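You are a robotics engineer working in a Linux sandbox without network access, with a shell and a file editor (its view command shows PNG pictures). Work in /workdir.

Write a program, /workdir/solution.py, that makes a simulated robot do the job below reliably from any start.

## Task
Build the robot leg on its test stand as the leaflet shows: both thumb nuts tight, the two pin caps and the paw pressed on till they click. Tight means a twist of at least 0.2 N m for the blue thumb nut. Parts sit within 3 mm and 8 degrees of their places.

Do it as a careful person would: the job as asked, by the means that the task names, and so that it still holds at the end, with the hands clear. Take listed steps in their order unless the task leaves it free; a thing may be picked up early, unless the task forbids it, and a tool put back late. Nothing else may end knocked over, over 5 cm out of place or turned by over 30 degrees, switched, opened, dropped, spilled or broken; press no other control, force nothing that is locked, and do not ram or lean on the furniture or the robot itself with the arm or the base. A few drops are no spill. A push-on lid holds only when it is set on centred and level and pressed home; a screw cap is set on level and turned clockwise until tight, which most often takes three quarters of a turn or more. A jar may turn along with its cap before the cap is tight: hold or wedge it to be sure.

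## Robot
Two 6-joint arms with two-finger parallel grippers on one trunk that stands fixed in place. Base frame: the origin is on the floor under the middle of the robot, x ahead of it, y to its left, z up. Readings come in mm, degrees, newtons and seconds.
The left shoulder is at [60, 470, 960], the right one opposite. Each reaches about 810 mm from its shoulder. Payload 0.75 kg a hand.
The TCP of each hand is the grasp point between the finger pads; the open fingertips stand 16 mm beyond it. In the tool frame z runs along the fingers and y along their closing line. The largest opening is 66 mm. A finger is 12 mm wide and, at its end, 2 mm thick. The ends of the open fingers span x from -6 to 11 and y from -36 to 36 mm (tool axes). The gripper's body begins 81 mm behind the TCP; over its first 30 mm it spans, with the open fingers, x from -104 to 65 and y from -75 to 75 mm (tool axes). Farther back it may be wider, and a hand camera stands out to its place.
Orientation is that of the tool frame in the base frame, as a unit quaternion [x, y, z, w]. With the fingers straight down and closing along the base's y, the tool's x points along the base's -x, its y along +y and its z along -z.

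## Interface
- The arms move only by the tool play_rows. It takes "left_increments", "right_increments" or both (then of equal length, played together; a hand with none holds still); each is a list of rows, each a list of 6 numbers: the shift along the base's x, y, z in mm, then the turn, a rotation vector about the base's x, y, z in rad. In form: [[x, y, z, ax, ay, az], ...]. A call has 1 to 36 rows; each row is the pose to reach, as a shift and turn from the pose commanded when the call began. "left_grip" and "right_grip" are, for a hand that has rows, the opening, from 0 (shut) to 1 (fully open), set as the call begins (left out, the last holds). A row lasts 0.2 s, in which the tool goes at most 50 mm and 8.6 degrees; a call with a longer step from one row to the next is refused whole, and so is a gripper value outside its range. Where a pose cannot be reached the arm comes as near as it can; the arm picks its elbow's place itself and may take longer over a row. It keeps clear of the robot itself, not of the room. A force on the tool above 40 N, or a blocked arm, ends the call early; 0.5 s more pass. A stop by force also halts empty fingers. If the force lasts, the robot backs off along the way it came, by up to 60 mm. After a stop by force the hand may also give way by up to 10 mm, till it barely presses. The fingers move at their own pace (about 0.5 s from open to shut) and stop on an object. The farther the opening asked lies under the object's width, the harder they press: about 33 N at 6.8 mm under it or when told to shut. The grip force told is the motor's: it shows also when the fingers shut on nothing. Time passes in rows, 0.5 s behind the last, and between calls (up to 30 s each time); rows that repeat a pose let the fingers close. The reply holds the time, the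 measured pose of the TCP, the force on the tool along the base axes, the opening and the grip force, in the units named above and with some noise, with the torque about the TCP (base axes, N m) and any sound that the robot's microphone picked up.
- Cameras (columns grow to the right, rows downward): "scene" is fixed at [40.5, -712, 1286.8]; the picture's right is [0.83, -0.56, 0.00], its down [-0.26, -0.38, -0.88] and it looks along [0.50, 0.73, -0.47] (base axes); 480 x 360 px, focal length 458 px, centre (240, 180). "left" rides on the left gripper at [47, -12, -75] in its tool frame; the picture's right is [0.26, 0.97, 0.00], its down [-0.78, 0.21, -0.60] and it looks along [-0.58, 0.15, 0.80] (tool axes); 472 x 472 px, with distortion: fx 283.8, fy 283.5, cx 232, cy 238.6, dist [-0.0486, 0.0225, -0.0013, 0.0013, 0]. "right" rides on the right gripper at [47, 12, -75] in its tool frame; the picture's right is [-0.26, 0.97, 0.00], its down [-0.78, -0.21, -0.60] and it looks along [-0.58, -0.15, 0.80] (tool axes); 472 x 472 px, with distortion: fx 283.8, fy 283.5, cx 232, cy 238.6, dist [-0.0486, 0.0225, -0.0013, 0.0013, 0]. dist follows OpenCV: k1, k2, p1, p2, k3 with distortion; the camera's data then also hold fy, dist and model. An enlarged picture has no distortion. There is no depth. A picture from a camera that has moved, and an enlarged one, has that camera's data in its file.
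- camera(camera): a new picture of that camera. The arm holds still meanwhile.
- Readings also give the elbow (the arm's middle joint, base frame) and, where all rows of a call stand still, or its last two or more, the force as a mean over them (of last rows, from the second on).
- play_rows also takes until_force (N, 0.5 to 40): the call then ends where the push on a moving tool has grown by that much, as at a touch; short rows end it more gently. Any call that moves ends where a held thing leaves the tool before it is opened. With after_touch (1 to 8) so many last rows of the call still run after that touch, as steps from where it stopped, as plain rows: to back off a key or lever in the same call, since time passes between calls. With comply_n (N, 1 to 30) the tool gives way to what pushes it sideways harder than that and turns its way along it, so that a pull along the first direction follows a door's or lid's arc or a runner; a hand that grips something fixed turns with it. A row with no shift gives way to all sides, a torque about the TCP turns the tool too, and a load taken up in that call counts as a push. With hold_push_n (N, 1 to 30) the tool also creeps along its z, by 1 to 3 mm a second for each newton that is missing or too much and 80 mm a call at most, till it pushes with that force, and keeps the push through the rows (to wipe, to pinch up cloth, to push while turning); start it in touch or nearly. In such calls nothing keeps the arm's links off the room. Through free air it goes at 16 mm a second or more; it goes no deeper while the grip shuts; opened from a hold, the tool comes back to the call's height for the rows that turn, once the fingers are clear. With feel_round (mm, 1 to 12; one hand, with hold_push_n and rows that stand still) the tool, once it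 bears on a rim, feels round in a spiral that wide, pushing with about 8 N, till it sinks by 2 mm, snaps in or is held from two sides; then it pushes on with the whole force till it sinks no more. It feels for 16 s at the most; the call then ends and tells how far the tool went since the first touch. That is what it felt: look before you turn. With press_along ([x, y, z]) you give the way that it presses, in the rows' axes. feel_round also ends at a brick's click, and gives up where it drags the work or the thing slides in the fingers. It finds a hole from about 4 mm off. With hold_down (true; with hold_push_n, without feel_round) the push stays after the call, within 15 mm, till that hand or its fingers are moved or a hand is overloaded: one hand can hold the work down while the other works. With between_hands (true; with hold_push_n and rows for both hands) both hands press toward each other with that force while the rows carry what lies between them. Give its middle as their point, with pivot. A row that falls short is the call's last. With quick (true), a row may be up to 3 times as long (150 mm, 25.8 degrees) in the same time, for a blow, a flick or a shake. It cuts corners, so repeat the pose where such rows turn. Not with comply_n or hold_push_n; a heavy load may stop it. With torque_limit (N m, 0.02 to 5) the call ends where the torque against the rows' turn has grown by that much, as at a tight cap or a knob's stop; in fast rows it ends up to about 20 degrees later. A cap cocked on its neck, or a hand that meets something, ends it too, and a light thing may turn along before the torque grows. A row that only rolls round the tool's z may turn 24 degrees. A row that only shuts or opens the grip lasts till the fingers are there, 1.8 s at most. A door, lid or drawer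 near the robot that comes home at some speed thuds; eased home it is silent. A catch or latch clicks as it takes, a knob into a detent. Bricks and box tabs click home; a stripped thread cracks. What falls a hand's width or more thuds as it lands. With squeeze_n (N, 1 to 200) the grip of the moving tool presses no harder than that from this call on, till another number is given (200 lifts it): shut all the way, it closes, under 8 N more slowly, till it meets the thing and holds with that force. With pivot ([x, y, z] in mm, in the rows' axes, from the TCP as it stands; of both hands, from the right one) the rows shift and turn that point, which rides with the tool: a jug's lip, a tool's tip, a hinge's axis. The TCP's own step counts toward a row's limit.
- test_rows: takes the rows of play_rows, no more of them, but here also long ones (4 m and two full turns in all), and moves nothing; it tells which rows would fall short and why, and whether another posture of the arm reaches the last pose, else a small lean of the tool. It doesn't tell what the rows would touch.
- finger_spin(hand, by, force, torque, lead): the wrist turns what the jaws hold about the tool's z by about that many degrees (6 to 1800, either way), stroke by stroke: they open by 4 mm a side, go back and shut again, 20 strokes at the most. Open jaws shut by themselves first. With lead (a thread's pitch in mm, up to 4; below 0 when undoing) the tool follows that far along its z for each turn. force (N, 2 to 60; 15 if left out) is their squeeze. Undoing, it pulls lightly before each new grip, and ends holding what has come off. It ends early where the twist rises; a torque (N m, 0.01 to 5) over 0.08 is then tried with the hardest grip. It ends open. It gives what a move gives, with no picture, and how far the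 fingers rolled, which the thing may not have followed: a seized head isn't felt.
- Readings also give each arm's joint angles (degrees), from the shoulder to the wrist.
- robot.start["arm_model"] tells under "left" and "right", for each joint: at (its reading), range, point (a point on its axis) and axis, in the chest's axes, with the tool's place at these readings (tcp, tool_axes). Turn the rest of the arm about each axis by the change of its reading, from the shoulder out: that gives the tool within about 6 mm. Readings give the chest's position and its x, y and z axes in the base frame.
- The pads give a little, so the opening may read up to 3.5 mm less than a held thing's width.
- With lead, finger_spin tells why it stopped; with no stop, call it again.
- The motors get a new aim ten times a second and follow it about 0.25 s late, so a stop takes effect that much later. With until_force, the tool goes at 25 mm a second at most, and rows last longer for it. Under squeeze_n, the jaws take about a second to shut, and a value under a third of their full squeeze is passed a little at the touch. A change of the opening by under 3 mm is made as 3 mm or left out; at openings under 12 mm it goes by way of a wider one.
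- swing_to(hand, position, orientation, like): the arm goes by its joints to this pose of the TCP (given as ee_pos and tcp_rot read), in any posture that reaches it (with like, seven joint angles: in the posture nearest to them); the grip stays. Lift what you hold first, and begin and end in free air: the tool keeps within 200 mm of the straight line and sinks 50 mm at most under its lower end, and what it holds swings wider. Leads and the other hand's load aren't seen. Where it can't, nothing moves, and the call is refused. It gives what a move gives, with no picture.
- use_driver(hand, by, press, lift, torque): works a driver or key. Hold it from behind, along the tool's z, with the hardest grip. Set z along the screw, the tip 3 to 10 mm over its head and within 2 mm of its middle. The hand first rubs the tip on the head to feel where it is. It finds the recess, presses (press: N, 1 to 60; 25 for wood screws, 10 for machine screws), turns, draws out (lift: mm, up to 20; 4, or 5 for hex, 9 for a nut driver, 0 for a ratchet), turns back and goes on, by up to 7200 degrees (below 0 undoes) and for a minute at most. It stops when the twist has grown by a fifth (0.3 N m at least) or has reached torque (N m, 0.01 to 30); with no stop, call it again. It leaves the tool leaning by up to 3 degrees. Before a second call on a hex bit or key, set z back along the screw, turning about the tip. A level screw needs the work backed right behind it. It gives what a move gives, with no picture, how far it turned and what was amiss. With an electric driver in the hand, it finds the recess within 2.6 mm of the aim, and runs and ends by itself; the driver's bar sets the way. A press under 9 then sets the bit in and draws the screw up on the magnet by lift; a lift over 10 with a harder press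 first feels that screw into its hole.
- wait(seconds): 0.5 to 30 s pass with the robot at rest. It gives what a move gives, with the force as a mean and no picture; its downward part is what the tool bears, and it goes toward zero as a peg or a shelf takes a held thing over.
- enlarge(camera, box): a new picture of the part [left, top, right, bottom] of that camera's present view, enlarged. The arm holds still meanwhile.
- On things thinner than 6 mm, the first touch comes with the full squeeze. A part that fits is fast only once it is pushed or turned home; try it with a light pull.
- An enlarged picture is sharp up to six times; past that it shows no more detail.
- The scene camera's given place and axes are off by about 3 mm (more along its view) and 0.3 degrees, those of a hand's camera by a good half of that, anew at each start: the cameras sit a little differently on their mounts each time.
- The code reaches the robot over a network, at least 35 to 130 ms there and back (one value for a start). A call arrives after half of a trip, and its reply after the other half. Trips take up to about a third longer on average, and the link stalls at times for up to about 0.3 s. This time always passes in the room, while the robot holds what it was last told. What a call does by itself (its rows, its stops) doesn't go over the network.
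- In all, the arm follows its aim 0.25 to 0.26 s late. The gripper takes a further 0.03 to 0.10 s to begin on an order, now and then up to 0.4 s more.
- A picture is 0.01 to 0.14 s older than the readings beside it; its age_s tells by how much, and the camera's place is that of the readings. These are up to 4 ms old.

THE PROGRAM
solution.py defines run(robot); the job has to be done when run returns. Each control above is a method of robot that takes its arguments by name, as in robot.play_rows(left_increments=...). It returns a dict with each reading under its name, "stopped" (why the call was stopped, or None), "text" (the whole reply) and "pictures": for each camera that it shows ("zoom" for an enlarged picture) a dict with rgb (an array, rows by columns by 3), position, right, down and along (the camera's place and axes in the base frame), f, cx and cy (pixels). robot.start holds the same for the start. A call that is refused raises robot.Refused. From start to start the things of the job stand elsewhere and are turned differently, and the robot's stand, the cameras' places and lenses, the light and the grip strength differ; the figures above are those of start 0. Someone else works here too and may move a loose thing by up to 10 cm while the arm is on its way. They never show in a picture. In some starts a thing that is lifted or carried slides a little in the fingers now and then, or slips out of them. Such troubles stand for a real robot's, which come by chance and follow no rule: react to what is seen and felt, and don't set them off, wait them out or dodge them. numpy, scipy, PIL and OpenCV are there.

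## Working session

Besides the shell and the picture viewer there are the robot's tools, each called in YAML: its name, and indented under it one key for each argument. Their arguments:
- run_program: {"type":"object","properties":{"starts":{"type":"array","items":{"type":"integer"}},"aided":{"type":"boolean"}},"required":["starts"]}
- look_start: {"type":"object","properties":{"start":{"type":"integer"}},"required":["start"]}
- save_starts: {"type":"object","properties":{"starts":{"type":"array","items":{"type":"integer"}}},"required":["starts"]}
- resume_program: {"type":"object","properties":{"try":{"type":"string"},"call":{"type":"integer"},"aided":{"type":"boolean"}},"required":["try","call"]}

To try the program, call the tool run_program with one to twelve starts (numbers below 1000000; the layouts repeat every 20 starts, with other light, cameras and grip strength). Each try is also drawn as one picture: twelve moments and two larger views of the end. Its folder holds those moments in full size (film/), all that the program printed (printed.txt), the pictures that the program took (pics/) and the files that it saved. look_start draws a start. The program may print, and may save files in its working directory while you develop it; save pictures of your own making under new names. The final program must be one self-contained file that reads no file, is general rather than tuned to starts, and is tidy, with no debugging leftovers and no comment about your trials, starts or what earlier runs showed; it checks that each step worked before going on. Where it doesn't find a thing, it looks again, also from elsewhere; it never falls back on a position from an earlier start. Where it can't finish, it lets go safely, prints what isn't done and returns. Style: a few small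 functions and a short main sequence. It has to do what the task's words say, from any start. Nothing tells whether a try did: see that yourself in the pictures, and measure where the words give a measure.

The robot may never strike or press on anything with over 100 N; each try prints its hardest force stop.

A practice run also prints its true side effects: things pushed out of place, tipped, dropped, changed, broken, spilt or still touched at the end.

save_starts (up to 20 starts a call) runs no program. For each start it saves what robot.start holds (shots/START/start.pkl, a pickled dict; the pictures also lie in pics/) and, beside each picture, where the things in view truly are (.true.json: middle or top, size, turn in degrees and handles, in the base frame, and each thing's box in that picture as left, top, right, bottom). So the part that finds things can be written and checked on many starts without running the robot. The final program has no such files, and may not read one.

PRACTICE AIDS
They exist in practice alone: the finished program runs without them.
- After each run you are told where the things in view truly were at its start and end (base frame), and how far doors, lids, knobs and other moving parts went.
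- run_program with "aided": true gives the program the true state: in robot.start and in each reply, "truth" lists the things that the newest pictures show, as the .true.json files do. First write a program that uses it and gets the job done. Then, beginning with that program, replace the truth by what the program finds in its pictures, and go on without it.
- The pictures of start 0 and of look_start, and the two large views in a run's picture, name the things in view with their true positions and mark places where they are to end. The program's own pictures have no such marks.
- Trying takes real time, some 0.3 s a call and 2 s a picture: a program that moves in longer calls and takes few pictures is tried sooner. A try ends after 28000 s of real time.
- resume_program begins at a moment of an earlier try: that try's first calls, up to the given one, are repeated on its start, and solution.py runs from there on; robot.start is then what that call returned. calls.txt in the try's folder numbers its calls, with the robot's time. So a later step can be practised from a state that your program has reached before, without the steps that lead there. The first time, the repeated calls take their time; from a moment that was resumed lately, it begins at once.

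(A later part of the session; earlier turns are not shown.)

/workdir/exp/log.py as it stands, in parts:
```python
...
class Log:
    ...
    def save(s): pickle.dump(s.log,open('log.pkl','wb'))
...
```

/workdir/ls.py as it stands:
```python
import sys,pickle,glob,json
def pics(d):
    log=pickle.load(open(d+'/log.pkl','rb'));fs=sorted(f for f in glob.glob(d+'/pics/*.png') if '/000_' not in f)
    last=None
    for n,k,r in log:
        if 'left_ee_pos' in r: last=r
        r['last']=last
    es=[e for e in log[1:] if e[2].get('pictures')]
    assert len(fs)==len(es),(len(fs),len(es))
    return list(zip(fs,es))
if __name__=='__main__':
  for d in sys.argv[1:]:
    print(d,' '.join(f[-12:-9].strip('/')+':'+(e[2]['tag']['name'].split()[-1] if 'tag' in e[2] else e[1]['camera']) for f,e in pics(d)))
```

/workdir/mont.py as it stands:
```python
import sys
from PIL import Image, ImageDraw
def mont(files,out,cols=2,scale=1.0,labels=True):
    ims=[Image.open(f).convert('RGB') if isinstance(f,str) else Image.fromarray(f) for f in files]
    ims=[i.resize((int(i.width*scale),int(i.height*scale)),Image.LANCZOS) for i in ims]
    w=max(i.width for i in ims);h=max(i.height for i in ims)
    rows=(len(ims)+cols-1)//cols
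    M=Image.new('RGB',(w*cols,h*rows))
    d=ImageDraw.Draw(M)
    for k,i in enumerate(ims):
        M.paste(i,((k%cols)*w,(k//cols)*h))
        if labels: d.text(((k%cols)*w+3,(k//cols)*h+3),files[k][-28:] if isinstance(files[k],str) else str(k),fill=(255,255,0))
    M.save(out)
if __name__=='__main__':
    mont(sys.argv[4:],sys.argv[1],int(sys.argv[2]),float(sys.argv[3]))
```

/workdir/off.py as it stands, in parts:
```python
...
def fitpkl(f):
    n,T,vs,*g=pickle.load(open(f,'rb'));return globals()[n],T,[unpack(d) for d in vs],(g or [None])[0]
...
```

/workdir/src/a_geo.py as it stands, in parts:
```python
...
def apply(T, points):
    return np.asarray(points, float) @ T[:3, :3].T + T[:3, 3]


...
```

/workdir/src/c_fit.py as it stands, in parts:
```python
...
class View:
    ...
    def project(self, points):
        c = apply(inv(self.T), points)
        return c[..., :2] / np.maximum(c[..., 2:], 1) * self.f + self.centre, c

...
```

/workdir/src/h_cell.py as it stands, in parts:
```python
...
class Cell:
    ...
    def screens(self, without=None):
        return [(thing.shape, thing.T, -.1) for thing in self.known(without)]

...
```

```bash
cd /workdir; ./sh 031_start61 2 3 170; echo ......; ./sh 031_start61 5 7 170 | head -70
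```

```text
STATE 2 call 223 t 483 cpu 161
route crank [1.8] [0.4 1.]
#28 measure crank 0.69 310 [0.1 0.3 0.4 0.2 0. -0.1]
 at grip right [-0.1 0.5 1. 0. -0. 0.3] tilt 30 [11.9 0.6 14.]
 shut 17.7 19 33.4 [1.3 1.7 2.]
#29 in hand crank 0.63 /0.74 235 [1.9 -0. -0.1 0.2 0.5 0.6] 17.7
#30 in hand crank 0.63 /0.74 235 [0. -0. 0. 0.1 0. -0.] 17.7
#31 measure servo 0.42 425 [-0.8 -0.8 1.3 -0. -0. -0.1]
 guides [-0.8 -0.8 1.3] rise 0.0 tilt 30
 settled [0.4 0.2 12.5] [-8.6, -9.1, 0.6]
 r0.5 [-0.1 1. 6.4] [-2.9, -4.1, 3.8]
 r1 [1.1 0. 1.4] [1.3, 0.5, -0.4]
 lower 0 [0. 0. 1.4] [1.3, 0.5, -0.4]
 stand 0.33 529 [-0.4 0.2 0.1]
#32 inspect crank 0.65 /0.74 [0.4 -0.6 -0.1] [0.6 -0.1 -0.2] TRUE [0 0 0]
STATE 3 call 253 t 508 cpu 163
......
STATE 5 call 333 t 588 cpu 177
route bearing [2.5] [2.1 2.4]
#46 measure bearing 0.55 377 [-1.9 -6.9 -0.2 -0. 0.2 -0.]
 at grip left [-0.4 0.7 -2. 0.3 0.1 -0.1] tilt 10 [-2. 0. 15.]
 shut 0.0 22 25.9 [1.8 2.5 -1.7]
TROUBLE the fingers missed the bearing
#47 identify bearing 0.13 [318.4 -87.6 760.4] 123
area bearing 122
#48 identify bearing 0.6 [285.4 -137.3 744.1] 180
route bearing [2.5] [2.1 2.4]
#49 measure bearing 0.65 365 [0.1 0.6 -0.7 -0. 0.2 -0.]
 at grip left [-0.1 0.5 0.3 0.2 -0.1 -0.3] tilt 30 [-2. -0. 15.]
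 shut 20.2 22 33.4 [0. 0.2 0.1]
#50 in hand bearing 0.72 /0.60 287 [-0.1 -0.9 -0.3 -0.2 0.1 -0.5] 20.2
#51 in hand bearing 0.71 /0.60 288 [-0. 0. 0. -0. 0. -0.3] 20.2
#52 measure shin 0.48 309 [-0. -0.3 -0. 0. 0. -0.3]
 guides [-0. -0.3 -0.] rise 5.7 tilt 30
 settled [0.6 -0.2 19.6] [0.9, -2.1, 2.4]
 pre [0.3 -0.1 11.9] [1.9, -1.2, 2.0]
 pre [0.2 0.6 12.1] [-6.7, 5.6, 0.6]
 r0.5 [1. -0.2 6.1] [1.1, -0.8, 2.2]
 lower 0 [0. 0. 6.1] [1.1, -0.8, 2.2]
 stand 0.52 715 [-0.4 -0.3 0.1]
#53 inspect frame 0.5 /0.59 [0.2 0.3 -0.2 0.2 -0.5 -0.4] [-0.3 0.1 -0.4] TRUE [0 0 0]
 stand 0.46 445 [-0. 0.2 -0.]
#54 inspect bearing 0.48 /0.60 [0.5 -1. 4.] [-2. -3.9 -0.1] TRUE [0 -1 4]
 poke left 20 [-0.2 0.1 -2.1 -0. -0.1 -0.]
 press 3.0 [0.1 0.5 -2.8] [0.8, 0.4, 4.9]
 stand 0.41 691 [0.6 -0.5 0.]
#55 inspect frame 0.6 /0.59 [-0.1 0.4 0.4 -0.2 -0.5 0.5] [0.2 -0.1 -0.5] TRUE [0 0 0]
 stand 0.48 326 [-0.3 0.2 0.1]
#56 inspect bearing 0.47 /0.60 [0.2 -0.7 0.3] [0.7 -0.3 -0.1] TRUE [0 -1 0]
STATE 6 call 477 t 722 cpu 205
route rod [0.1] [0.1 inf]
#57 measure rod 0.77 197 [0. -0.4 0.6 0. 0.3 -0.]
 at grip left [-1.8 0.4 -0.8 0.1 0.5 -0.2] tilt 0 [23. 0. 10.]
 shut 12.9 14 33.1 [-1.7 0.1 -0.8]
#58 in hand rod 0.5 /0.85 108 [-4.8 -1.2 1.1 -0.1 -3. 0.2] 12.9
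#59 in hand rod 0.53 /0.85 106 [-4.2 0. -1.7 -0.1 -0. 0.3] 12.9
#60 measure crank 0.57 19 [-0.1 0.5 -0. 0. -0. -0.]
#61 measure shin 0.51 185 [0.1 -0.7 0.2 0. 0. -0.3]
 guides [-0.1 0.5 -0. 0.2 -0.7 0.2] rise 0.0 tilt 3
 settled [-0.1 -0.5 17.1 -0.1 -0. 17.4] [1.0, -1.2, 1.9]
 r0.5 [0.9 -1.3 12.1 0.9 -0.5 13.] [-1.0, 0.6, 3.7]
 r1 [1.5 -1.6 11.9 1.5 -1.2 12.6] [-0.5, 2.0, 1.7]
 r1.4 [0.5 0.4 9.6 0.5 0.2 10.] [2.5, -2.7, 3.0]
 lower 3 [0. 0.2 9.4 -0. -0.2 9.6] [0.8, 0.1, 10.7]
 stand 0.47 581 [-0.1 -0. -0.1]
#62 inspect rod 0.49 /0.85 [0.4 -0. 5.1 -0.1 -1.5 15.2] [5.2 -5.2 -0.5] TRUE [9 -2 7]
NOT SEATED
route rod [0.1] [0.1 inf]
#63 measure rod 0.45 237 [5.4 -1.9 -4.1 -0.4 -0. 0.3]
 at grip left [-0.3 0.2 -0.4 0. 0. 0.] tilt 7 [23. 0. 10.]
 shut 12.9 14 33.2 [0.7 -0.9 1.2]
#64 in hand rod 0.54 /0.85 98 [0. -0.5 -1.3 0. 0.6 -0.3] 12.9
#65 in hand rod 0.56 /0.85 107 [-5.5 -0.8 -3.2 -0.1 -0.1 0.1] 12.9
#66 measure crank 0.42 33 [-0.8 0.4 0.4 0. 0. 0.]
#67 measure shin 0.47 181 [-0.4 0.7 0.1 0. 0. -0.3]
 guides [-0.8 0.4 0.4 -0.2 0.8 0.1] rise 0.0 tilt 1
 settled [-0.6 1.4 17.6 -0.6 1.2 17.] [-1.3, 1.5, -1.3]
 r0.5 [1.8 -1.5 12.2 1.8 -1.6 13.1] [2.2, -0.6, 4.1]
 r1 [-0.2 0.4 11.1 -0.2 0.5 10.7] [-1.5, 1.4, 2.0]
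 r1.4 [1.6 0.1 10.8 1.6 0. 11.] [-5.8, 6.4, 2.0]
 r1.8 [-0.9 -0.8 7.3 -0.9 -0.4 6.8] [4.3, -4.0, 2.9]
 lower 3 [0.3 0.2 6.7 0.3 -0.2 7.1] [-1.8, 2.4, 8.5]
 stand 0.46 587 [0.1 0.1 0.]
#68 inspect rod 0.52 /0.85 [-0.1 -1.2 2.7 -0.8 -1.5 15.1] [2.1 -6.2 -0.] TRUE [9 -2 7]
NOT SEATED
route rod [0.1] [0.1 inf]
#69 measure rod 0.61 237 [9.2 -1.3 -2.4 -0.4 -0.1 0.]
```

```bash
cd /workdir; python mont.py v/a.png 3 0.9 runs/031_start61/fit057.jpg runs/031_start61/fit058.jpg runs/031_start61/fit059.jpg runs/031_start61/fit046.jpg runs/031_start61/fit062.jpg runs/031_start61/fit065.jpg; grep -h "in hand rod" runs/031*/out.txt runs/030*/out.txt| ./sq; cat src/c_fit.py
```

```text
#58 in hand rod .5 /.85 108 [-4.8 -1.2 1.1 -.1 -3 .2] 12.9
#59 in hand rod .53 /.85 106 [-4.2 0 -1.7 -.1 -0 .3] 12.9
#64 in hand rod .54 /.85 98 [0 -.5 -1.3 0 .6 -.3] 12.9
#65 in hand rod .56 /.85 107 [-5.5 -.8 -3.2 -.1 -.1 .1] 12.9
#70 in hand rod .55 /.85 110 [-4.7 -1.1 -2.6 -.1 -.1 -.2] 12.9
#71 in hand rod .57 /.85 109 [-1.9 -.1 -.3 -.1 -.2 .1] 12.9
#76 in hand rod .55 /.85 108 [-5.3 -1.4 -2.2 -.1 -.6 .1] 12.9
#77 in hand rod .57 /.85 108 [-3 -.2 -1 -.1 -.5 .1] 12.9
#53 in hand rod .72 /.77 92 [1.5 .1 .6 .2 0 -.2] 12.8
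#54 in hand rod .61 /.77 92 [-0 -0 -.1 -.2 0 -0] 12.8
#62 in hand rod .59 /.90 111 [-.1 -.2 -.1 -.4 -0 -.5] 13
#63 in hand rod .6 /.90 114 [-.8 -.2 -1.6 -.2 -3.7 .3] 13
#65 in hand rod .66 /.85 127 [.2 -.1 .1 0 -.1 .3] 12.8
#66 in hand rod .59 /.85 126 [.1 0 -.2 -.4 .2 -.1] 12.8
#65 in hand rod .59 /.92 136 [-.4 .4 -.7 -.2 -.2 .2] 12.7
#66 in hand rod .63 /.92 136 [.1 .1 -0 0 .1 -.1] 12.7

# ---------------------------------------------------------------- fitting shapes to pictures


class View:
    """An enlarged picture from a hand's camera, with the arm's readings at that moment."""

    def __init__(self, picture, arm):
        self.rgb, self.arm, self.opening = np.asarray(picture["rgb"]), arm, arm.opening
        self.q = backward(inv(arm.shoulder) @ camera_pose(picture) @ inv(arm.told_mount))
        self.f, self.centre = picture["f"], np.array([picture["cx"], picture["cy"]]) - .5
        self.size = np.array(self.rgb.shape[1::-1])
        self.blurred, self.colours = {}, None
        self.place()

    def place(self):
        self.tool = self.arm.tool(self.q)
        self.T = self.tool @ self.arm.mount
        self.screens = [(FINGER, self.tool @ T, self.arm.blind) for T in fingers(self.opening)]

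    @classmethod
    def foreseen(cls, arm, tool):
        """What the hand's camera would take in with the tool at this pose."""
        view = cls.__new__(cls)
        view.arm, view.q, view.opening = arm, arm.joints(tool), arm.opening
        view.f, view.centre, view.size = 281, np.array([232, 238]), np.array([472, 472])
        view.place()
        return view

    def project(self, points):
        c = apply(inv(self.T), points)
        return c[..., :2] / np.maximum(c[..., 2:], 1) * self.f + self.centre, c

    def rays(self, pixels):
        d = (np.asarray(pixels, float) - self.centre) / self.f
        return np.concatenate([d, np.ones_like(d[..., :1])], -1) @ self.T[:3, :3].T

    def on_level(self, pixels, z):
        d = self.rays(pixels)
        return self.T[:3, 3] + d * (z - self.T[2, 3]) / np.minimum(d[..., 2:], -1e-3)

    def sample(self, pixels, blur=1.):
        """The light at these pixels."""
        if blur not in self.blurred:
            self.blurred[blur] = cv2.GaussianBlur((self.rgb.astype("f4") + 12) ** 2.2, (0, 0), blur)
        return cv2.remap(self.blurred[blur], pixels.astype("f4"), None, cv2.INTER_LINEAR, borderMode=cv2.BORDER_REPLICATE)

    def shows(self, points, screens=(), border=4):
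        pixels, c = self.project(points)
        seen = (c[:, 2] > 15) & (pixels > border).all(1) & (pixels < self.size - 1 - border).all(1)
        for shape, T, margin in [*screens, *self.screens]:
            back = inv(T)
            seen[seen] = ~shape.hides(apply(back, points[seen]), apply(back, self.T[:3, 3]), margin)
        return seen


def gain(light):
    """What makes a step in the light equally telling in bright and in dark places."""
    return .23 * light.mean(-1) ** -.77


class Edges:
    """For each edge point of a shape that a view shows, the colour steps found across it."""

    def __init__(self, view, shape, T, reach, screens=(), most=500):
        index = shape.outline(apply(inv(T), view.T[:3, 3]))
        index = index[view.shows(apply(T, shape.points[index]), [(shape, T, -.1), *screens])]
        self.index = index = index[::len(index) // most + 1]
        self.view, self.local = view, shape.points[index]
        points = apply(T, self.local)
        self.pixels, c = view.project(points)
        along = unit(view.project(points + shape.tangents[index] @ T[:3, :3].T * .1)[0] - self.pixels)
        self.normals = along[:, ::-1] * [1, -1]
        self.scale = view.f / c[:, 2]
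        self.offsets = self.weights = np.zeros((0, 5))
        if not len(index) or not reach:
            return
        pixels = reach * np.median(self.scale)
        step = int(np.clip(pixels // 12 + 1, 1, 6))
        across = np.arange(-int(pixels / step) - 4, int(pixels / step) + 5) * step
        line = self.pixels[:, None] + across[:, None] * self.normals[:, None]
        profile = sum(view.sample(line + s * step * along[:, None], .7 * step) for s in (-2, 0, 2)) / 3
        slope = norm(profile[:, 2:] - profile[:, :-2], axis=2)
        left, mid, right = slope[:, :-2], slope[:, 1:-1], slope[:, 2:]
        floor = np.percentile(slope, 25, axis=1, keepdims=True)
        peak = np.where((mid > left) & (mid >= right), np.maximum((mid - floor) * gain(profile[:, 2:-2]) - .08, 0), 0)
        place = across[2:-2] + step * .5 * (left - right) / np.minimum(left + right - 2 * mid, -1e-6)
        best = np.argsort(-peak, axis=1)[:, :5]
        self.offsets = np.take_along_axis(place, best, 1)
        strength = np.take_along_axis(peak, best, 1)
        self.weights = strength / (strength + .5)

    def match(self, T, tolerance):
        """Misses (mm), their weights and their change with a step of T."""
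        points = apply(T, self.local)
        pixels, c = self.view.project(points)
        shift = np.sum((pixels - self.pixels) * self.normals, 1)
        misses = (self.offsets - shift[:, None]) / self.scale[:, None]
        width = np.maximum(tolerance, 1 / self.scale)[:, None]
        weights = self.weights / (1 + (misses / width) ** 2) ** 2
        pick = np.arange(len(points)), weights.argmax(1)
        across = np.c_[self.normals, -np.sum(self.normals * c[:, :2], 1) / c[:, 2]] @ self.view.T[:3, :3].T
        return misses[pick], weights[pick], np.c_[across, np.cross(points - T[:3, 3], across)]


def spread(shift, turn):
    """Information matrix of a pose known to so many mm and degrees (one number or three each)."""
    return np.diag(np.r_[np.ones(3) * shift, np.ones(3) * turn * DEG] ** -2.)


class Fit:
    """The pose near a guess at which a shape's edges lie best on those of the views.

    The prior tells how well the guess is known, about the origin and along the axes of a frame.
    """

    def __init__(self, shape, guess, views, prior, reach=4., screens=(), finest=.15, frame=None):
        frame = pose(apply(guess, shape.middle)) if frame is None else frame
        lever = np.eye(6)
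        lever[:3, 3:] = np.cross(np.eye(3), frame[:3, 3] - guess[:3, 3]).T
        lever = np.kron(np.eye(2), frame[:3, :3].T) @ lever
        prior, self.T = lever.T @ prior @ lever, guess
        while True:
            edges = [Edges(view, shape, self.T, reach, screens) for view in views]
            for tolerance in np.array([.6, .5, .4, .3]) * reach:
                misses, weights, slopes = map(np.concatenate, zip(*[e.match(self.T, tolerance) for e in edges]))
                noise = np.concatenate([np.maximum(tolerance, 1.5 / e.scale) for e in edges])
                pull = slopes.T * weights / noise ** 2 / 2
                self.information = pull @ slopes
                self.T = moved(self.T, np.linalg.solve(self.information + prior, pull @ misses + prior @ gap(guess, self.T)))
            if reach * .3 <= finest:
                break
            reach = max(reach / 2, finest / .3 - 1e-9)
        self.count = len(weights)
        self.score = weights.sum() / (len(weights) + 10)


def ridges(view, step):
    """For eight directions, how near each step-th pixel lies to an edge across that direction."""
    light, ways = view.sample(np.indices(view.size // step + 1).T * step, .6 * step), ring(1, 0, n=16)[:8, :2]
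    down, right = np.gradient(light, axis=(0, 1)) * gain(light)[..., None] * 2
    contrasts = np.float32([norm(right * x + down * y, axis=2) for x, y in ways])
    for contrast, way in zip(contrasts, ways.round().astype(int)):
        top = np.max([np.roll(contrast, way, (1, 0)), np.roll(contrast, -way, (1, 0)), .9 * contrasts.max(0)], 0)
        strength = (contrast - .1).clip(0) * (contrast >= top)
        yield cv2.GaussianBlur(strength / (strength + .4), (0, 0), 1.2) * 3


def sweep(view, shape, guesses, reach, screens=()):
    """Slides the shape's edges over the view from each guess; gives the three best agreements, with their poses."""
    scale = view.f / max(view.project(apply(guesses[0], shape.middle))[1][2], 50)
    step, results = max(round(scale / 2), 1), []
    r = int(reach * scale / step) + 1
    if (step, "ridges") not in view.blurred:
        view.blurred[step, "ridges"] = list(ridges(view, step))
    contrast = np.pad(view.blurred[step, "ridges"], ((0, 0), (r, r), (r, r)))
    windows = np.lib.stride_tricks.sliding_window_view(contrast, (2 * r + 1,) * 2, (1, 2))
    for T in guesses:
        edges = Edges(view, shape, T, 0, screens, most=200)
        ways = (np.arctan2(*edges.normals.T[::-1]) / np.pi * 8).round().astype(int) % 8
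        columns, rows = (edges.pixels / step).round().astype(int).T
        met = windows[ways, rows, columns].sum(0) / (len(ways) + 10)
        peaks = np.argsort(-met * (met == cv2.dilate(met, np.ones((3, 3)))), None)[:3]
        shifts = (np.c_[divmod(peaks, 2 * r + 1)[::-1]] - r) * step / scale
        results.append([(met.flat[k], pose(view.T[:3, :2] @ shift) @ T) for k, shift in zip(peaks, shifts)])
    return results


def locate(view, shape, guess, prior, reach, screens=(), frame=None):
    """The best fit within the reach (mm) of a guess."""
    guesses = [guess, *[T for _, T in sweep(view, shape, [guess], reach, screens)[0]]]
    return max((Fit(shape, T, [view], prior, 2.5, screens, frame=frame) for T in guesses), key=lambda fit: fit.score)


def agree(shape, guess, views, prior, screens):
    """How well the shape suits each view where it suits them best together, and that pose."""
    T = Fit(shape, guess, views, prior, 2.5, screens, finest=.3).T
    return np.mean([Fit(shape, T, [view], spread(1, .5), 1.5, screens).score for view in views]), T
```

View /workdir/v/a.png

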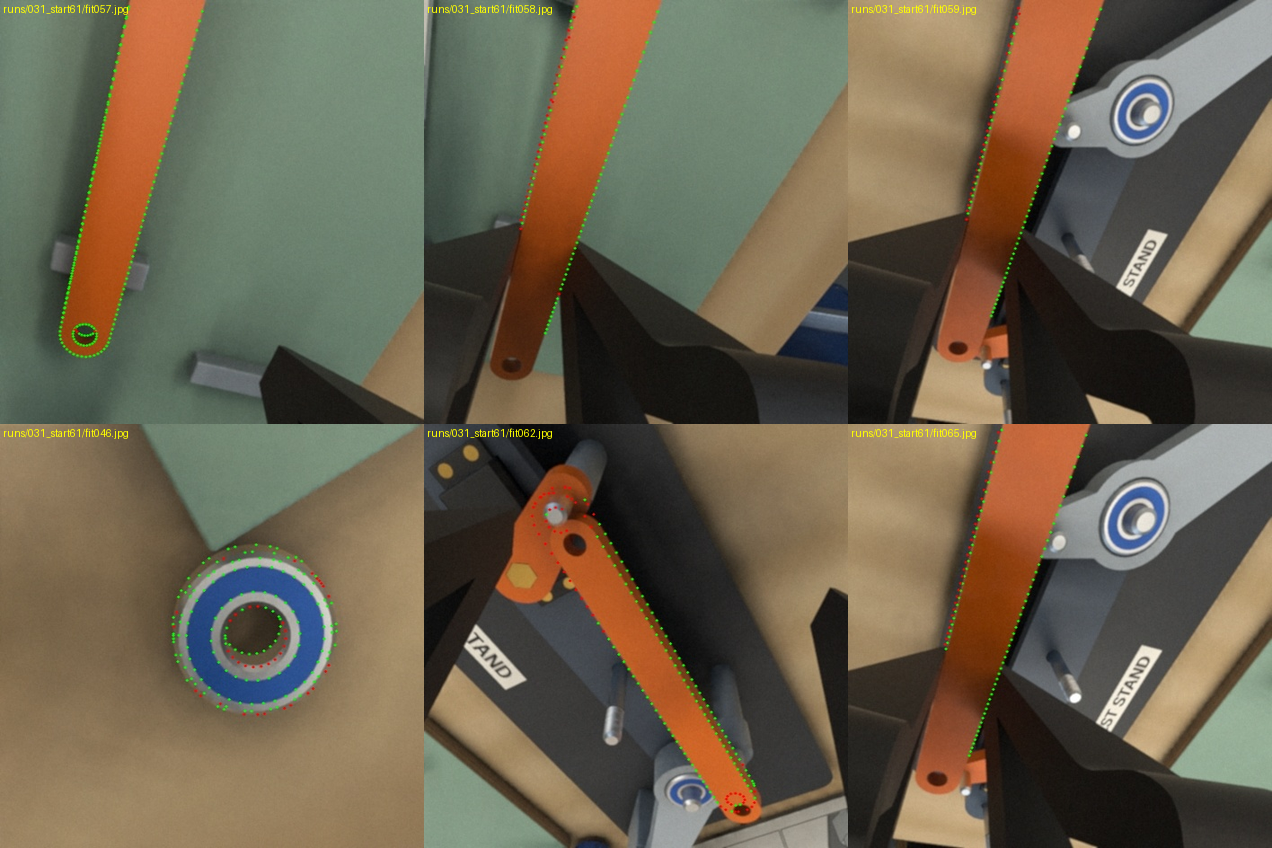

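```bash
cd /workdir; cat src/d_parts.py | sed -n 1,140p; cat off.py
```

```text
# ---------------------------------------------------------------- the things, each in its own frame

TABLE = 740
MID, SHAFT, KNEE = 107, 52, 167         # along the thigh from the hip stud
LEVER = -11.83, 25.38                   # the crank's pin from the shaft, and the shin's from the knee
BEAM = flat(0, 0, 0, -40)               # the shin's beam from the knee
FOOT = apply(BEAM, (100, 0, 0))[:2]


def disc(colour, r, z, x=0, y=0, facing=1):
    return colour, ring(r, z, x, y, 24), Z * facing


def block(colour, x0, x1, y0, y1, z0, z1, T=np.eye(4)):
    return colour, apply(T, slab(z0, z1, rect(x0, x1, y0, y1)))


def barrel(colour, r, height, low, high):
    return colour, lathe([(r - low, 0), (r, low + .01), (r, height - high), (r - high, height)])


def bore(r, z0, z1, x=0, n=24, start=0):
    return [ring(r, z, x, 0, n, start) for z in (z0, z1)]


FORK = flat(KNEE, 0, 0) @ BEAM
STAND = Shape([("black", slab(0, 10, *[ring(10, 0, x, y) for x in (-8, 252) for y in (-75, 41)])),
               *[(None, slab(10, 38, ring(8, 0, x))) for x in (0, MID)],
               *[(None, pin(3, 38, 84, x)) for x in (0, MID)],
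               *[("grey", slab(10, z, ring(6, 0, x + LEVER[0], LEVER[1]))) for x, z in ((SHAFT, 55), (KNEE, 48))],
               block("grey", 67, 109, -13.45, 13.45, 10, 47.6, FORK),
               *[block("grey", 67, 79, 9 * s, 13.45 * s, 47.6, 55.9, FORK) for s in (1, -1)]],
              [("white", rect(12, 112, -73.7, -60.5, 10), Z)], spacing=2)
BOARD = Shape([block("green", -125, 125, -140, 140, 0, 11), block("grey", -125, 125, 134, 140, 11, 26.7)], spacing=3)
CRADLES = Shape([block("grey", x - 4, x + 4, y + a * s, y + b * s, 11, z) for y, end, half in ((-102, 65, 16), (-44, 40, 7), (12, 60, 12.5))
                 for x in (end, -end) for a, b, z in ((0, half + 9, 19), (half + 2, half + 9, 24)) for s in (1, -1)], spacing=9)
LEAFLET = Shape([("white", np.vstack([rect(0, 150, -210, 210), rect(148, 150, -210, 210, 260)]))], spacing=5)
LEAFLET_FOOT = Shape([block("white", 0, 60, -210, 210, 0, 1), block("wood", -25, 0, -210, 210, 0, 1)], spacing=20)
SPOT = Shape([barrel(None, 12, 25, 1, 1)], spacing=5)
FRAME = Shape([("slate", slab(0, 8, ring(14, 0), ring(14, 0, KNEE), rect(42, 72, -17.5, 17.5))),
               (None, pin(3.95, 8, 33.8, KNEE, chamfer=1.2))], [],
              [bore(3.35, 0, 8), bore(3.35, 0, 8, MID), [rect(21.65, 62.35, -10.35, 10.35, z) for z in (0, 8)]], 1.5)
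ROD = Shape([("orange", slab(0, 6, ring(7, 0), ring(7, 0, KNEE - SHAFT)))], [],
            [bore(3.35, 0, 6, x) for x in (0, KNEE - SHAFT)], 1.5)
COVER = Shape([("white", slab(0, 6, ring(12.5, 0), ring(12.5, 0, KNEE)))], [],
              [bore(r, 0, 6, x) for r, x in ((3.35, 0), (3.35, MID), (4.35, KNEE))], 1.5)
SHIN = Shape([("grey", slab(0, 15, ring(16, 0))), ("grey", slab(0, 15, ring(12.1, 0), ring(7, 0, *LEVER))),
              ("grey", apply(BEAM, slab(0, 15, rect(0, .1, -13.1, 13.1), rect(54.9, 55, -8.25, 8.25)))),
              block("grey", 54, 100, -8.25, 8.25, 0, 15, BEAM), ("grey", slab(0, 15, ring(11, 0, *FOOT))),
              (None, pin(3, 15, 28, *LEVER)), (None, pin(4, 15, 25, *FOOT))], [], [bore(11.15, 0, 15, n=36)], 1.5)
SERVO = Shape([block("black", -19.77, 19.77, -9.9, 9.9, 0, 34.3), block("black", -26.7, 26.7, -9.3, 9.3, 27.2, 29.7),
               ("black", slab(34.3, 35.7, ring(9.3, 0, 10))), ("brass", slab(35.7, 43.7, ring(4.62, 0, 10, n=6, start=-5)))],
              [*[disc("brass", 2.07, 29.7, 23.9 * s, 5 * t) for s in (1, -1) for t in (1, -1)],
               *[("purple", rect(-19.7, 19.7, 8, 21.5, 9.9 * s)[:, [0, 2, 1]], s * Y) for s in (1, -1)],
               *[("purple", rect(-9.9, 9.9, 8, 21.5, 19.77 * s)[:, [2, 0, 1]], s * X) for s in (1, -1)]])
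CRANK = Shape([("orange", slab(0, 8, ring(9.5, 0), ring(7, 0, *LEVER))), (None, pin(3, 8, 21, *LEVER))], [],
              [bore(4.8, 0, 8, n=6, start=-5)])
BEARING = Shape([barrel(None, 11, 7, .7, .7)],
                [disc(colour, r, z, facing=s) for z, s in ((7, 1), (0, -1)) for colour, r in (("blue", 9.3), (None, 6))],
                [bore(4.1, 0, 7)])
SPACER = Shape([barrel(None, 7.5, 20, .7, .7)], [], [bore(3.3, 0, 20)])
CAP = Shape([barrel("white", 8, 10.5, 0, 1.5)], [disc(None, 3.2, 0, facing=-1)] * 4)
NUT = Shape([("blue", lathe([(12.7, 5.3), (12.2, 14.9)])), ("brass", slab(0, 5.3, ring(7, 0)))],
            [disc(None, 3.3, 0, facing=-1)], [[ring(3.3, 14.1), ring(4.15, 14.9)]])
PAW = Shape([("black", lathe([(15.9, 0), (16, 13.3), (13, 17.5)]))], [disc("black", 4.2, 0, facing=-1)])

FINGER = Shape([("black", np.vstack([rect(-2.2, 7.9, 0, 1.4, 17), rect(-22.2, 20.3, 5, 27.8, -45)])),
                block("black", -22, 29, 4, 32, -85, -45)], spacing=2)
PALM = Shape([block("black", -25, 33, -78, 78, -115, -78), block("black", 30, 68, -38, 38, -100, -62),
              block("black", -106, -45, -28, 28, -155, -100), block("black", -45, 45, -45, 45, -240, -115)], spacing=7)
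MIRROR = np.diag([1., -1, 1, 1])


def fingers(opening):
    """Both fingers' poses in the tool's frame."""
    return [side @ pose(Y * opening / 2) for side in (np.eye(4), MIRROR)]
import glob,json,pickle,time,sys
from PIL import Image
from ls import pics
from mont import mont
exec(''.join(open(f).read() for f in sorted(glob.glob('/workdir/src/*.py'))))
np.set_printoptions(precision=2,suppress=True,linewidth=200)
def load(f):
    c=json.load(open(f[:-4]+'.json'));c['rgb']=np.array(Image.open(f).convert('RGB'));return c
SH=dict(stand=STAND,frame=FRAME,rod=ROD,cover=COVER,shin=SHIN,servo=SERVO,crank=CRANK,bearing=BEARING,spacer=SPACER,cap=CAP,nut=NUT,paw=PAW)
def truthpose(t):
    sh=SH[t['name'].split()[-1]];R=rot(Z*t['yaw']*DEG);return pose(np.array(t['centre'])-R@sh.middle,R)
def draw(view,items,s=2):
    im=cv2.resize(view.rgb,None,fx=s,fy=s,interpolation=cv2.INTER_CUBIC)
    for k,(sh,T) in enumerate(items):
        e=Edges(view,sh,T,.5,[(a,b,-.1) for j,(a,b) in enumerate(items) if j!=k],most=3000)
        if not len(e.index): continue
        m,w,_=e.match(T,.15)
        for u,ww in zip(e.pixels,w): cv2.circle(im,tuple(np.round((u*s+(s-1)/2)*16).astype(int)),12,(0,255,0) if ww>.25 else (255,0,0),-1,cv2.LINE_AA,4)
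    return im
def replay(d):
    log=pickle.load(open(d+'/log.pkl','rb'))
    class Rb: start=log[0][2]
    arms={s:Arm(Rb,s) for s in('left','right')};views=[]
    for f,(n,k,r) in pics(d):
        a=arms[k['camera']];a.note(r['last']);v=View(load(f),a);v.file=f;v.box=k['box'];views.append(v)
    return log,arms,views
def survey(d,full=True):
    log,arms,views=replay(d);E,L=pickle.load(open(d+'/cal.pkl','rb'))
    big=[v for v in views if v.box[2]-v.box[0]>400]
    for a,e in zip(arms.values(),E): a.errors=e;a.green=board_green([v for v in big if v.arm is a])
    for v in views: v.place()
    return log,arms,big if full else views,L
def ortho(views,T,x0,x1,y0,y1,res):
    ys,xs=np.mgrid[y1:y0:-res,x0:x1:res];P=apply(T,np.stack([xs,ys,0*xs],-1));L=[]
    for v in views:
        u=v.project(P)[0].astype('f4');im=cv2.remap(v.rgb,u,None,cv2.INTER_LINEAR).astype('f4');m=cv2.remap((colour_map(v)>=0).astype('u1'),u,None,cv2.INTER_NEAREST);im[m==0]=np.nan;L.append(im)
    import warnings;warnings.simplefilter('ignore')
    return np.nan_to_num(np.nanmedian(L,0)).astype('u1')
def unpack(d):
    v=View.__new__(View);v.__dict__.update(d);v.rgb=cv2.imdecode(d['jpg'],1);v.blurred={};v.colours=None
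    class A: green=d['green']
    v.arm=A;v.screens=[(globals()[a],b,c) for a,b,c in d['screens']];return v
def fitpkl(f):
    n,T,vs,*g=pickle.load(open(f,'rb'));return globals()[n],T,[unpack(d) for d in vs],(g or [None])[0]
def log(*a): pass
```

```bash
cd /workdir; cat > t1.py <<'E'
from off import *
ims=[]
for f in sys.argv[1:]:
    sh,T,vs,g=fitpkl(f);v=vs[-1];im=cv2.resize(v.rgb,None,fx=1.3,fy=1.3)
    for s,S,m in v.screens[:2]:
        for so in s.solids:
            u=v.project(apply(S,so))[0]*1.3;cv2.polylines(im,[cv2.convexHull(u.astype('i4'))],True,(0,255,255),1)
    for u in v.project(apply(g,sh.points))[0]*1.3: cv2.circle(im,tuple(u.astype(int)),1,(255,255,0),-1)
    ims.append(im)
Image.fromarray(np.hstack(ims)).save('v/a.png')
E
python t1.py runs/031_start61/fit058.pkl runs/031_start67/fit053.pkl; cat src/a_geo.py | sed -n '/class Shape/,$p'; cat src/b_arm.py
```

```text
class Shape:
    """Coloured convex solids with flat marks and with holes (two rims each), and points along all their edges."""

    def __init__(self, solids, marks=(), holes=(), spacing=1.):
        self.solids, self.colours = [s for _, s in solids], [c for c, _ in solids]
        hulls = [ConvexHull(s) for s in self.solids]
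        self.planes = [np.unique(h.equations.round(5), axis=0) for h in hulls]
        self.holes = [np.unique(ConvexHull(np.vstack(rims)).equations.round(5), axis=0) for rims in holes]
        self.balls = np.array([[*s.mean(0), norm(s - s.mean(0), axis=1).max()] for s in self.solids])
        self.corners = np.vstack([s[h.vertices] for s, h in zip(self.solids, hulls)])
        self.middle = (self.corners.min(0) + self.corners.max(0)) / 2
        self.radius = norm(self.corners - self.middle, axis=1).max()
        self.marks = [*marks, *[(None, rim, Z * s) for rims in holes for rim in rims for s in (1, -1)]]
        vertices, edges = [], []
        for points, hull in zip(self.solids, hulls):
            for f, k in itertools.product(range(len(hull.simplices)), range(3)):
                normals = hull.equations[[f, hull.neighbors[f, k]], :3]
                if f < hull.neighbors[f, k] and normals[0] @ normals[1] < .9999:
                    edges.append([*np.delete(hull.simplices[f], k) + len(vertices), *normals.ravel(), 0])
            vertices.extend(points)
        for _, points, normal in self.marks:
            n = len(points)
            edges += [[len(vertices) + i, len(vertices) + (i + 1) % n, *normal, *normal, 1] for i in range(n)]
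            vertices.extend(points)
        vertices, edges = np.array(vertices), np.array(edges)
        ends = edges[:, :2].astype(int)
        count = np.ceil(norm(vertices[ends[:, 1]] - vertices[ends[:, 0]], axis=1) / spacing).astype(int)
        share = np.concatenate([(np.arange(n) + .5) / n for n in count])[:, None]
        edges, ends = np.repeat(edges, count, 0), np.repeat(ends, count, 0)
        a, b, n1, n2 = vertices[ends[:, 0]], vertices[ends[:, 1]], edges[:, 2:5], edges[:, 5:8]
        points = a + share * (b - a)
        keep = ~self.inside(points, -.1)
        for out, face in ((n1, n2), (n2, n1)):
            along = unit(out - face * np.sum(out * face, 1, keepdims=True))
            keep &= ~self.inside(points + .3 * along - .05 * face) | self.inside(points + .3 * along + .05 * face)
        keep |= edges[:, 8] > 0
        self.points, self.tangents, self.n1, self.n2 = points[keep], unit(b - a)[keep], n1[keep], n2[keep]
        self.crease = ((np.sum(n1 * n2, 1) < .9) | (edges[:, 8] > 0))[keep]
        self.probes = self.points[np.unique((self.points / 2 / spacing).round(), axis=0, return_index=True)[1]]

    def distance(self, points):
        """A lower bound of each point's distance from the solids; negative inside."""
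        return np.min([(points @ p[:, :3].T + p[:, 3]).max(1) for p in self.planes], axis=0)

    def inside(self, points, margin=0.):
        return self.distance(points) < margin

    def hides(self, points, eye, margin):
        """Which points cannot be seen from the eye, with the solids grown by the margin."""
        hidden = np.zeros(len(points), bool)
        rays = unit(points - eye)
        for planes, ball in zip(self.planes, self.balls):
            near = np.flatnonzero(~hidden & (norm(np.cross(rays, ball[:3] - eye), axis=1) < ball[3] + 2 * abs(margin)))
            enter, leave = span(planes, points[near], eye, margin)
            for hole in self.holes if margin < 0 else ():
                start, end = span(hole, points[near], eye, -margin)
                leave[(start <= enter) & (end >= leave)] = 0
            hidden[near] = enter < leave
        return hidden

    def outline(self, eye):
        """Indices of the edge points that face the eye."""
        to_eye = eye - self.points
        f1, f2 = np.sum(self.n1 * to_eye, 1) > 0, np.sum(self.n2 * to_eye, 1) > 0
        return np.flatnonzero((f1 != f2) | (self.crease & f1))


# ---------------------------------------------------------------- the arms

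LOWEST_JOINTS = np.array([-170, -100, 14, -120, 12, -170])
HIGHEST_JOINTS = np.array([170, 67, 172, 120, 122, 170])
FRICTION = np.array([.3, .65, .5, .12, .12, .3])        # degrees by which each joint trails its aim
WEIGHT = 6.8                                            # newtons that make the arm sag so
SAG = np.array([0, .14, .1, .16, .11, 0])               # degrees of sag for each mm that a degree lifts the tool


def forward(q):
    """The tool's pose from the shoulder at joint angles q, and how each degree of them moves it."""
    T, frames = np.eye(4), []
    links = (0, 0, 0), (0, 0, 0), (59.55, 0, 300), (0, 0, 300), (0, 0, 0), (0, 0, 0)
    for angle, axis, link in zip(q, (Z, Y, Y, Z, Y, Z), links):
        T = T @ pose(link, rot(axis * angle * DEG))
        frames.append((T[:3, 3], T[:3, :3] @ axis))
    T = T @ pose(Z * 199.8)
    points, axes = np.array(frames).transpose(1, 0, 2)
    return T, np.c_[np.cross(axes, T[:3, 3] - points), axes].T * DEG


def backward(T):
    """The joint angles, elbow up, that put the tool at T from the shoulder; the elbow's is 0 out of reach."""
    x, y, z = np.moveaxis(T[..., :3, 3] - 199.8 * T[..., :3, 2], -1, 0)
    upper, offset = np.hypot(59.55, 300), np.arctan2(59.55, 300)
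    bend = np.arccos(np.clip((x * x + y * y + z * z - upper ** 2 - 300 ** 2) / (600 * upper), -1, 1))
    lean = np.arctan2(np.hypot(x, y), z) - np.arctan2(300 * np.sin(bend), upper + 300 * np.cos(bend))
    turn = np.arctan2(y, x)
    x, y, z = np.moveaxis(T[..., :3, :3], (-2, -1), (0, 1))
    x, y = x * np.cos(turn) + y * np.sin(turn), y * np.cos(turn) - x * np.sin(turn)
    x, z = x * np.cos(lean + bend) - z * np.sin(lean + bend), z * np.cos(lean + bend) + x * np.sin(lean + bend)
    wrist = np.arctan2(y[2], x[2]), np.arccos(np.clip(z[2], -1, 1)), np.arctan2(z[1], -z[0])
    return np.stack([turn, lean - offset, (bend + offset) * (bend > 0), *wrist], -1) / DEG


class Trouble(Exception):
    """A step did not work."""


def camera_pose(picture):
    axes = np.array([picture["right"], picture["down"], picture["along"]]).T
    return pose(picture["position"], Rotation.from_matrix(axes).as_matrix())


class Arm:
    """One arm: its readings, the errors in them, and moves that allow for its soft, sticky joints."""

    def __init__(self, robot, side):
        self.robot, self.side = robot, side
        s = self.sign = 1 if side == "left" else -1
        self.shoulder = pose((60, 470 * s, 960))
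        self.errors, self.blind, self.clicks, self.load = np.zeros(17), 3., 0, None
        self.seat = camera_pose(dict(position=(47, -12.6 * s, -75.5), right=(.2565 * s, .9665, 0),
                                     down=(-.7755, .206 * s, -.5965), along=(-.577, .153 * s, .8025)))
        self.note(robot.start)
        self.told_mount = inv(self.read) @ camera_pose(robot.start["pictures"][side])
        self.sent, self.adrift = self.resting(), False
        self.trim, self.way, self.green = np.zeros(6), np.zeros(6), None

    def note(self, reply):
        self.reply = reply
        self.read = pose(reply[self.side + "_ee_pos"], Rotation.from_quat(reply[self.side + "_tcp_rot"]).as_matrix())
        self.q = backward(inv(self.shoulder) @ self.read)
        self.opening = reply[self.side + "_opening"]
        self.clicks += any(sound in str(reply.get("heard")) for sound in ("snap", "click"))
        if reply.get("heard"): log('   heard', reply["heard"])  # DEV

    def base(self):
        return moved(self.shoulder, np.r_[self.errors[6:9], self.errors[9:11] * DEG, 0])

    @property
    def mount(self):
        return moved(self.seat, self.errors[11:] * np.repeat([1, DEG], 3))

    def tool(self, q=None):
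        """Where the tool truly is at these readings."""
        return self.base() @ forward((self.q if q is None else q) + self.errors[:6])[0]

    def joints(self, T):
        """The readings at which the tool truly is at T."""
        return backward(inv(self.base()) @ T) - self.errors[:6]

    def slopes(self, q, point):
        """How each of the errors moves what the camera sees at this point."""
        def at_point(steps, origin):
            return np.vstack([steps[:3] + np.cross(steps[3:].T, point - origin).T, steps[3:]])
        tool, units = self.tool(q), np.diag(np.repeat([1, DEG], 3))
        return np.hstack([at_point(forward(q + self.errors[:6])[1], tool[:3, 3]), at_point(units[:, :5], self.base()[:3, 3]),
                          at_point(np.kron(np.eye(2), tool[:3, :3]) @ units, (tool @ self.mount)[:3, 3])])

    def sag(self, q):
        return SAG * forward(q)[1][2]

    def resting(self):
        """The commanded pose at which the arm would come to rest as it stands."""
        return self.shoulder @ forward(self.q + self.sag(self.q))[0]

    def play(self, aims, grip=None, **options):
        """Sends the motors through these joint angles, one a row; longer steps are split."""
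        poses = [self.sent]
        for q0, q1 in zip([backward(inv(self.shoulder) @ self.sent), *aims], aims):
            step = gap(forward(q1)[0], forward(q0)[0])
            turns = abs(q1 - q0)
            n = int(max(norm(step[:3]) / 36, norm(step[3:]) / DEG / 6.5, turns[:3].sum() / 8, turns[3:].max() / 7)) + 1
            poses += [self.shoulder @ forward(q0 + (q1 - q0) * (k + 1) / n)[0] for k in range(n)]
        for k in range(1, len(poses), 36):
            rows = {self.side + "_increments": [gap(T, self.sent).tolist() for T in poses[k:k + 36]]}
            if grip is not None:
                rows[self.side + "_grip"] = float(np.clip(grip / 66, 0, 1))
            self.note(self.robot.play_rows(**rows, **options))
            self.sent = poses[k:k + 36][-1]
            if self.reply["stopped"] or "out of reach" in self.reply["text"]:
                log('STOP', self.reply["stopped"] or self.reply["text"][:200])  # DEV
                self.sent, self.adrift = self.resting(), True
                if "torque" in str(self.reply["stopped"]):
                    return
                raise Trouble(f"the {self.side} arm stopped: {self.reply['stopped'] or 'out of reach'}")

    def anchor(self):
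        """A call that ends early leaves the commanded pose unsure; this rises and makes it known again."""
        if self.adrift:
            with contextlib.suppress(Trouble):
                self.move(raised(self.tool(), 35), learn=False)
            with contextlib.suppress(self.robot.Refused):
                self.note(self.robot.swing_to(hand=self.side, position=self.sent[:3, 3].tolist(),
                                              orientation=Rotation.from_matrix(self.sent[:3, :3]).as_quat().tolist(),
                                              like=self.reply[self.side + "_joint angles"]))
            self.adrift = False

    def follow(self, poses, grip=None, learn=True, **options):
        """Takes the tool through these poses, one a row, leading each joint by its friction."""
        path = [self.q, *self.joints(np.array(poses)).clip(LOWEST_JOINTS - 2, HIGHEST_JOINTS + 2)]
        aims = []
        for q0, q1 in zip(path, path[1:]):
            moving = abs(q1 - q0) * len(poses) * norm(forward(q1)[1].T * [1, 1, .5, 40, 40, 40], axis=1) > .15
            self.way = np.where(moving, np.sign(q1 - q0), self.way)
            aims.append(np.where(moving, q1, q0) + self.sag(q1) + self.trim + self.way * FRICTION * np.where(moving, 1, .5))
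        self.play(aims + aims[-1:], grip, **options)
        if learn:
            self.trim += .4 * np.clip(path[-1] - self.q, -.3, .3) * moving

    def move(self, T, pace=10, **options):
        """Moves the tool straight to T, by about so many mm a row."""
        start = self.tool()
        step = gap(T, start)
        n = int(max(norm(step[:3]) / pace, norm(step[3:]) / DEG * 2 / pace)) + 1
        self.follow([moved(start, step * (k + 1) / n) for k in range(n)], **options)

    def bear(self, T, push, radius=0., rows=10):
        """Presses down with about so many newtons where the tool stands, near T, and circles with the wrist."""
        q = self.joints(T)
        J = forward(q)[1]
        lead = np.tanh((q - self.q) * norm(J[:2], axis=0) / .5)
        lead[1] = 1
        self.way = np.sign(lead)
        aim = q + self.sag(q) * (1 - push / WEIGHT) + self.trim + lead * FRICTION
        circle = ring(radius, 0, n=rows, start=radius * 500)[:, :2] @ np.linalg.pinv(J[:2, 3:5], .2).T
        self.play([*aim + np.pad(circle, ((0, 0), (3, 1))), aim, aim])

    def settle(self, T, points=((0, 0, 13),), within=.5, tries=6):
        """Corrects the tool till these points of it stand over their places."""
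        for _ in range(tries):
            miss = apply(self.tool(), points) - apply(T, points)
            if norm(miss[:, :2], axis=1).max() < within and abs(miss[:, 2]).max() < 1.5:
                return True
            self.move(T)
        return False

    def grip(self, opening, rows=4, **options):
        still = {self.side + "_increments": [[0] * 6] * rows, self.side + "_grip": float(np.clip(opening / 66, 0, 1))}
        self.note(self.robot.play_rows(**still, **options))

    def look(self, points=None):
        """A picture from the hand, enlarged to hold these points."""
        box = np.array([0., 0, 472, 472])
        if points is not None:
            c = apply(inv(self.tool() @ self.mount), points)
            pixels = (c[:, :2] / np.maximum(c[:, 2:], 10) * 281 + [232, 238]).clip(0, 472)
            half = np.clip(np.ptp(pixels, axis=0).max() / 2 + 10, 40, 236)
            middle = ((pixels.min(0) + pixels.max(0)) / 2).clip(half, 472 - half)
            box = np.r_[middle - half, middle + half]
        return View(self.robot.enlarge(camera=self.side, box=box.round().tolist())["pictures"]["zoom"], self)
```

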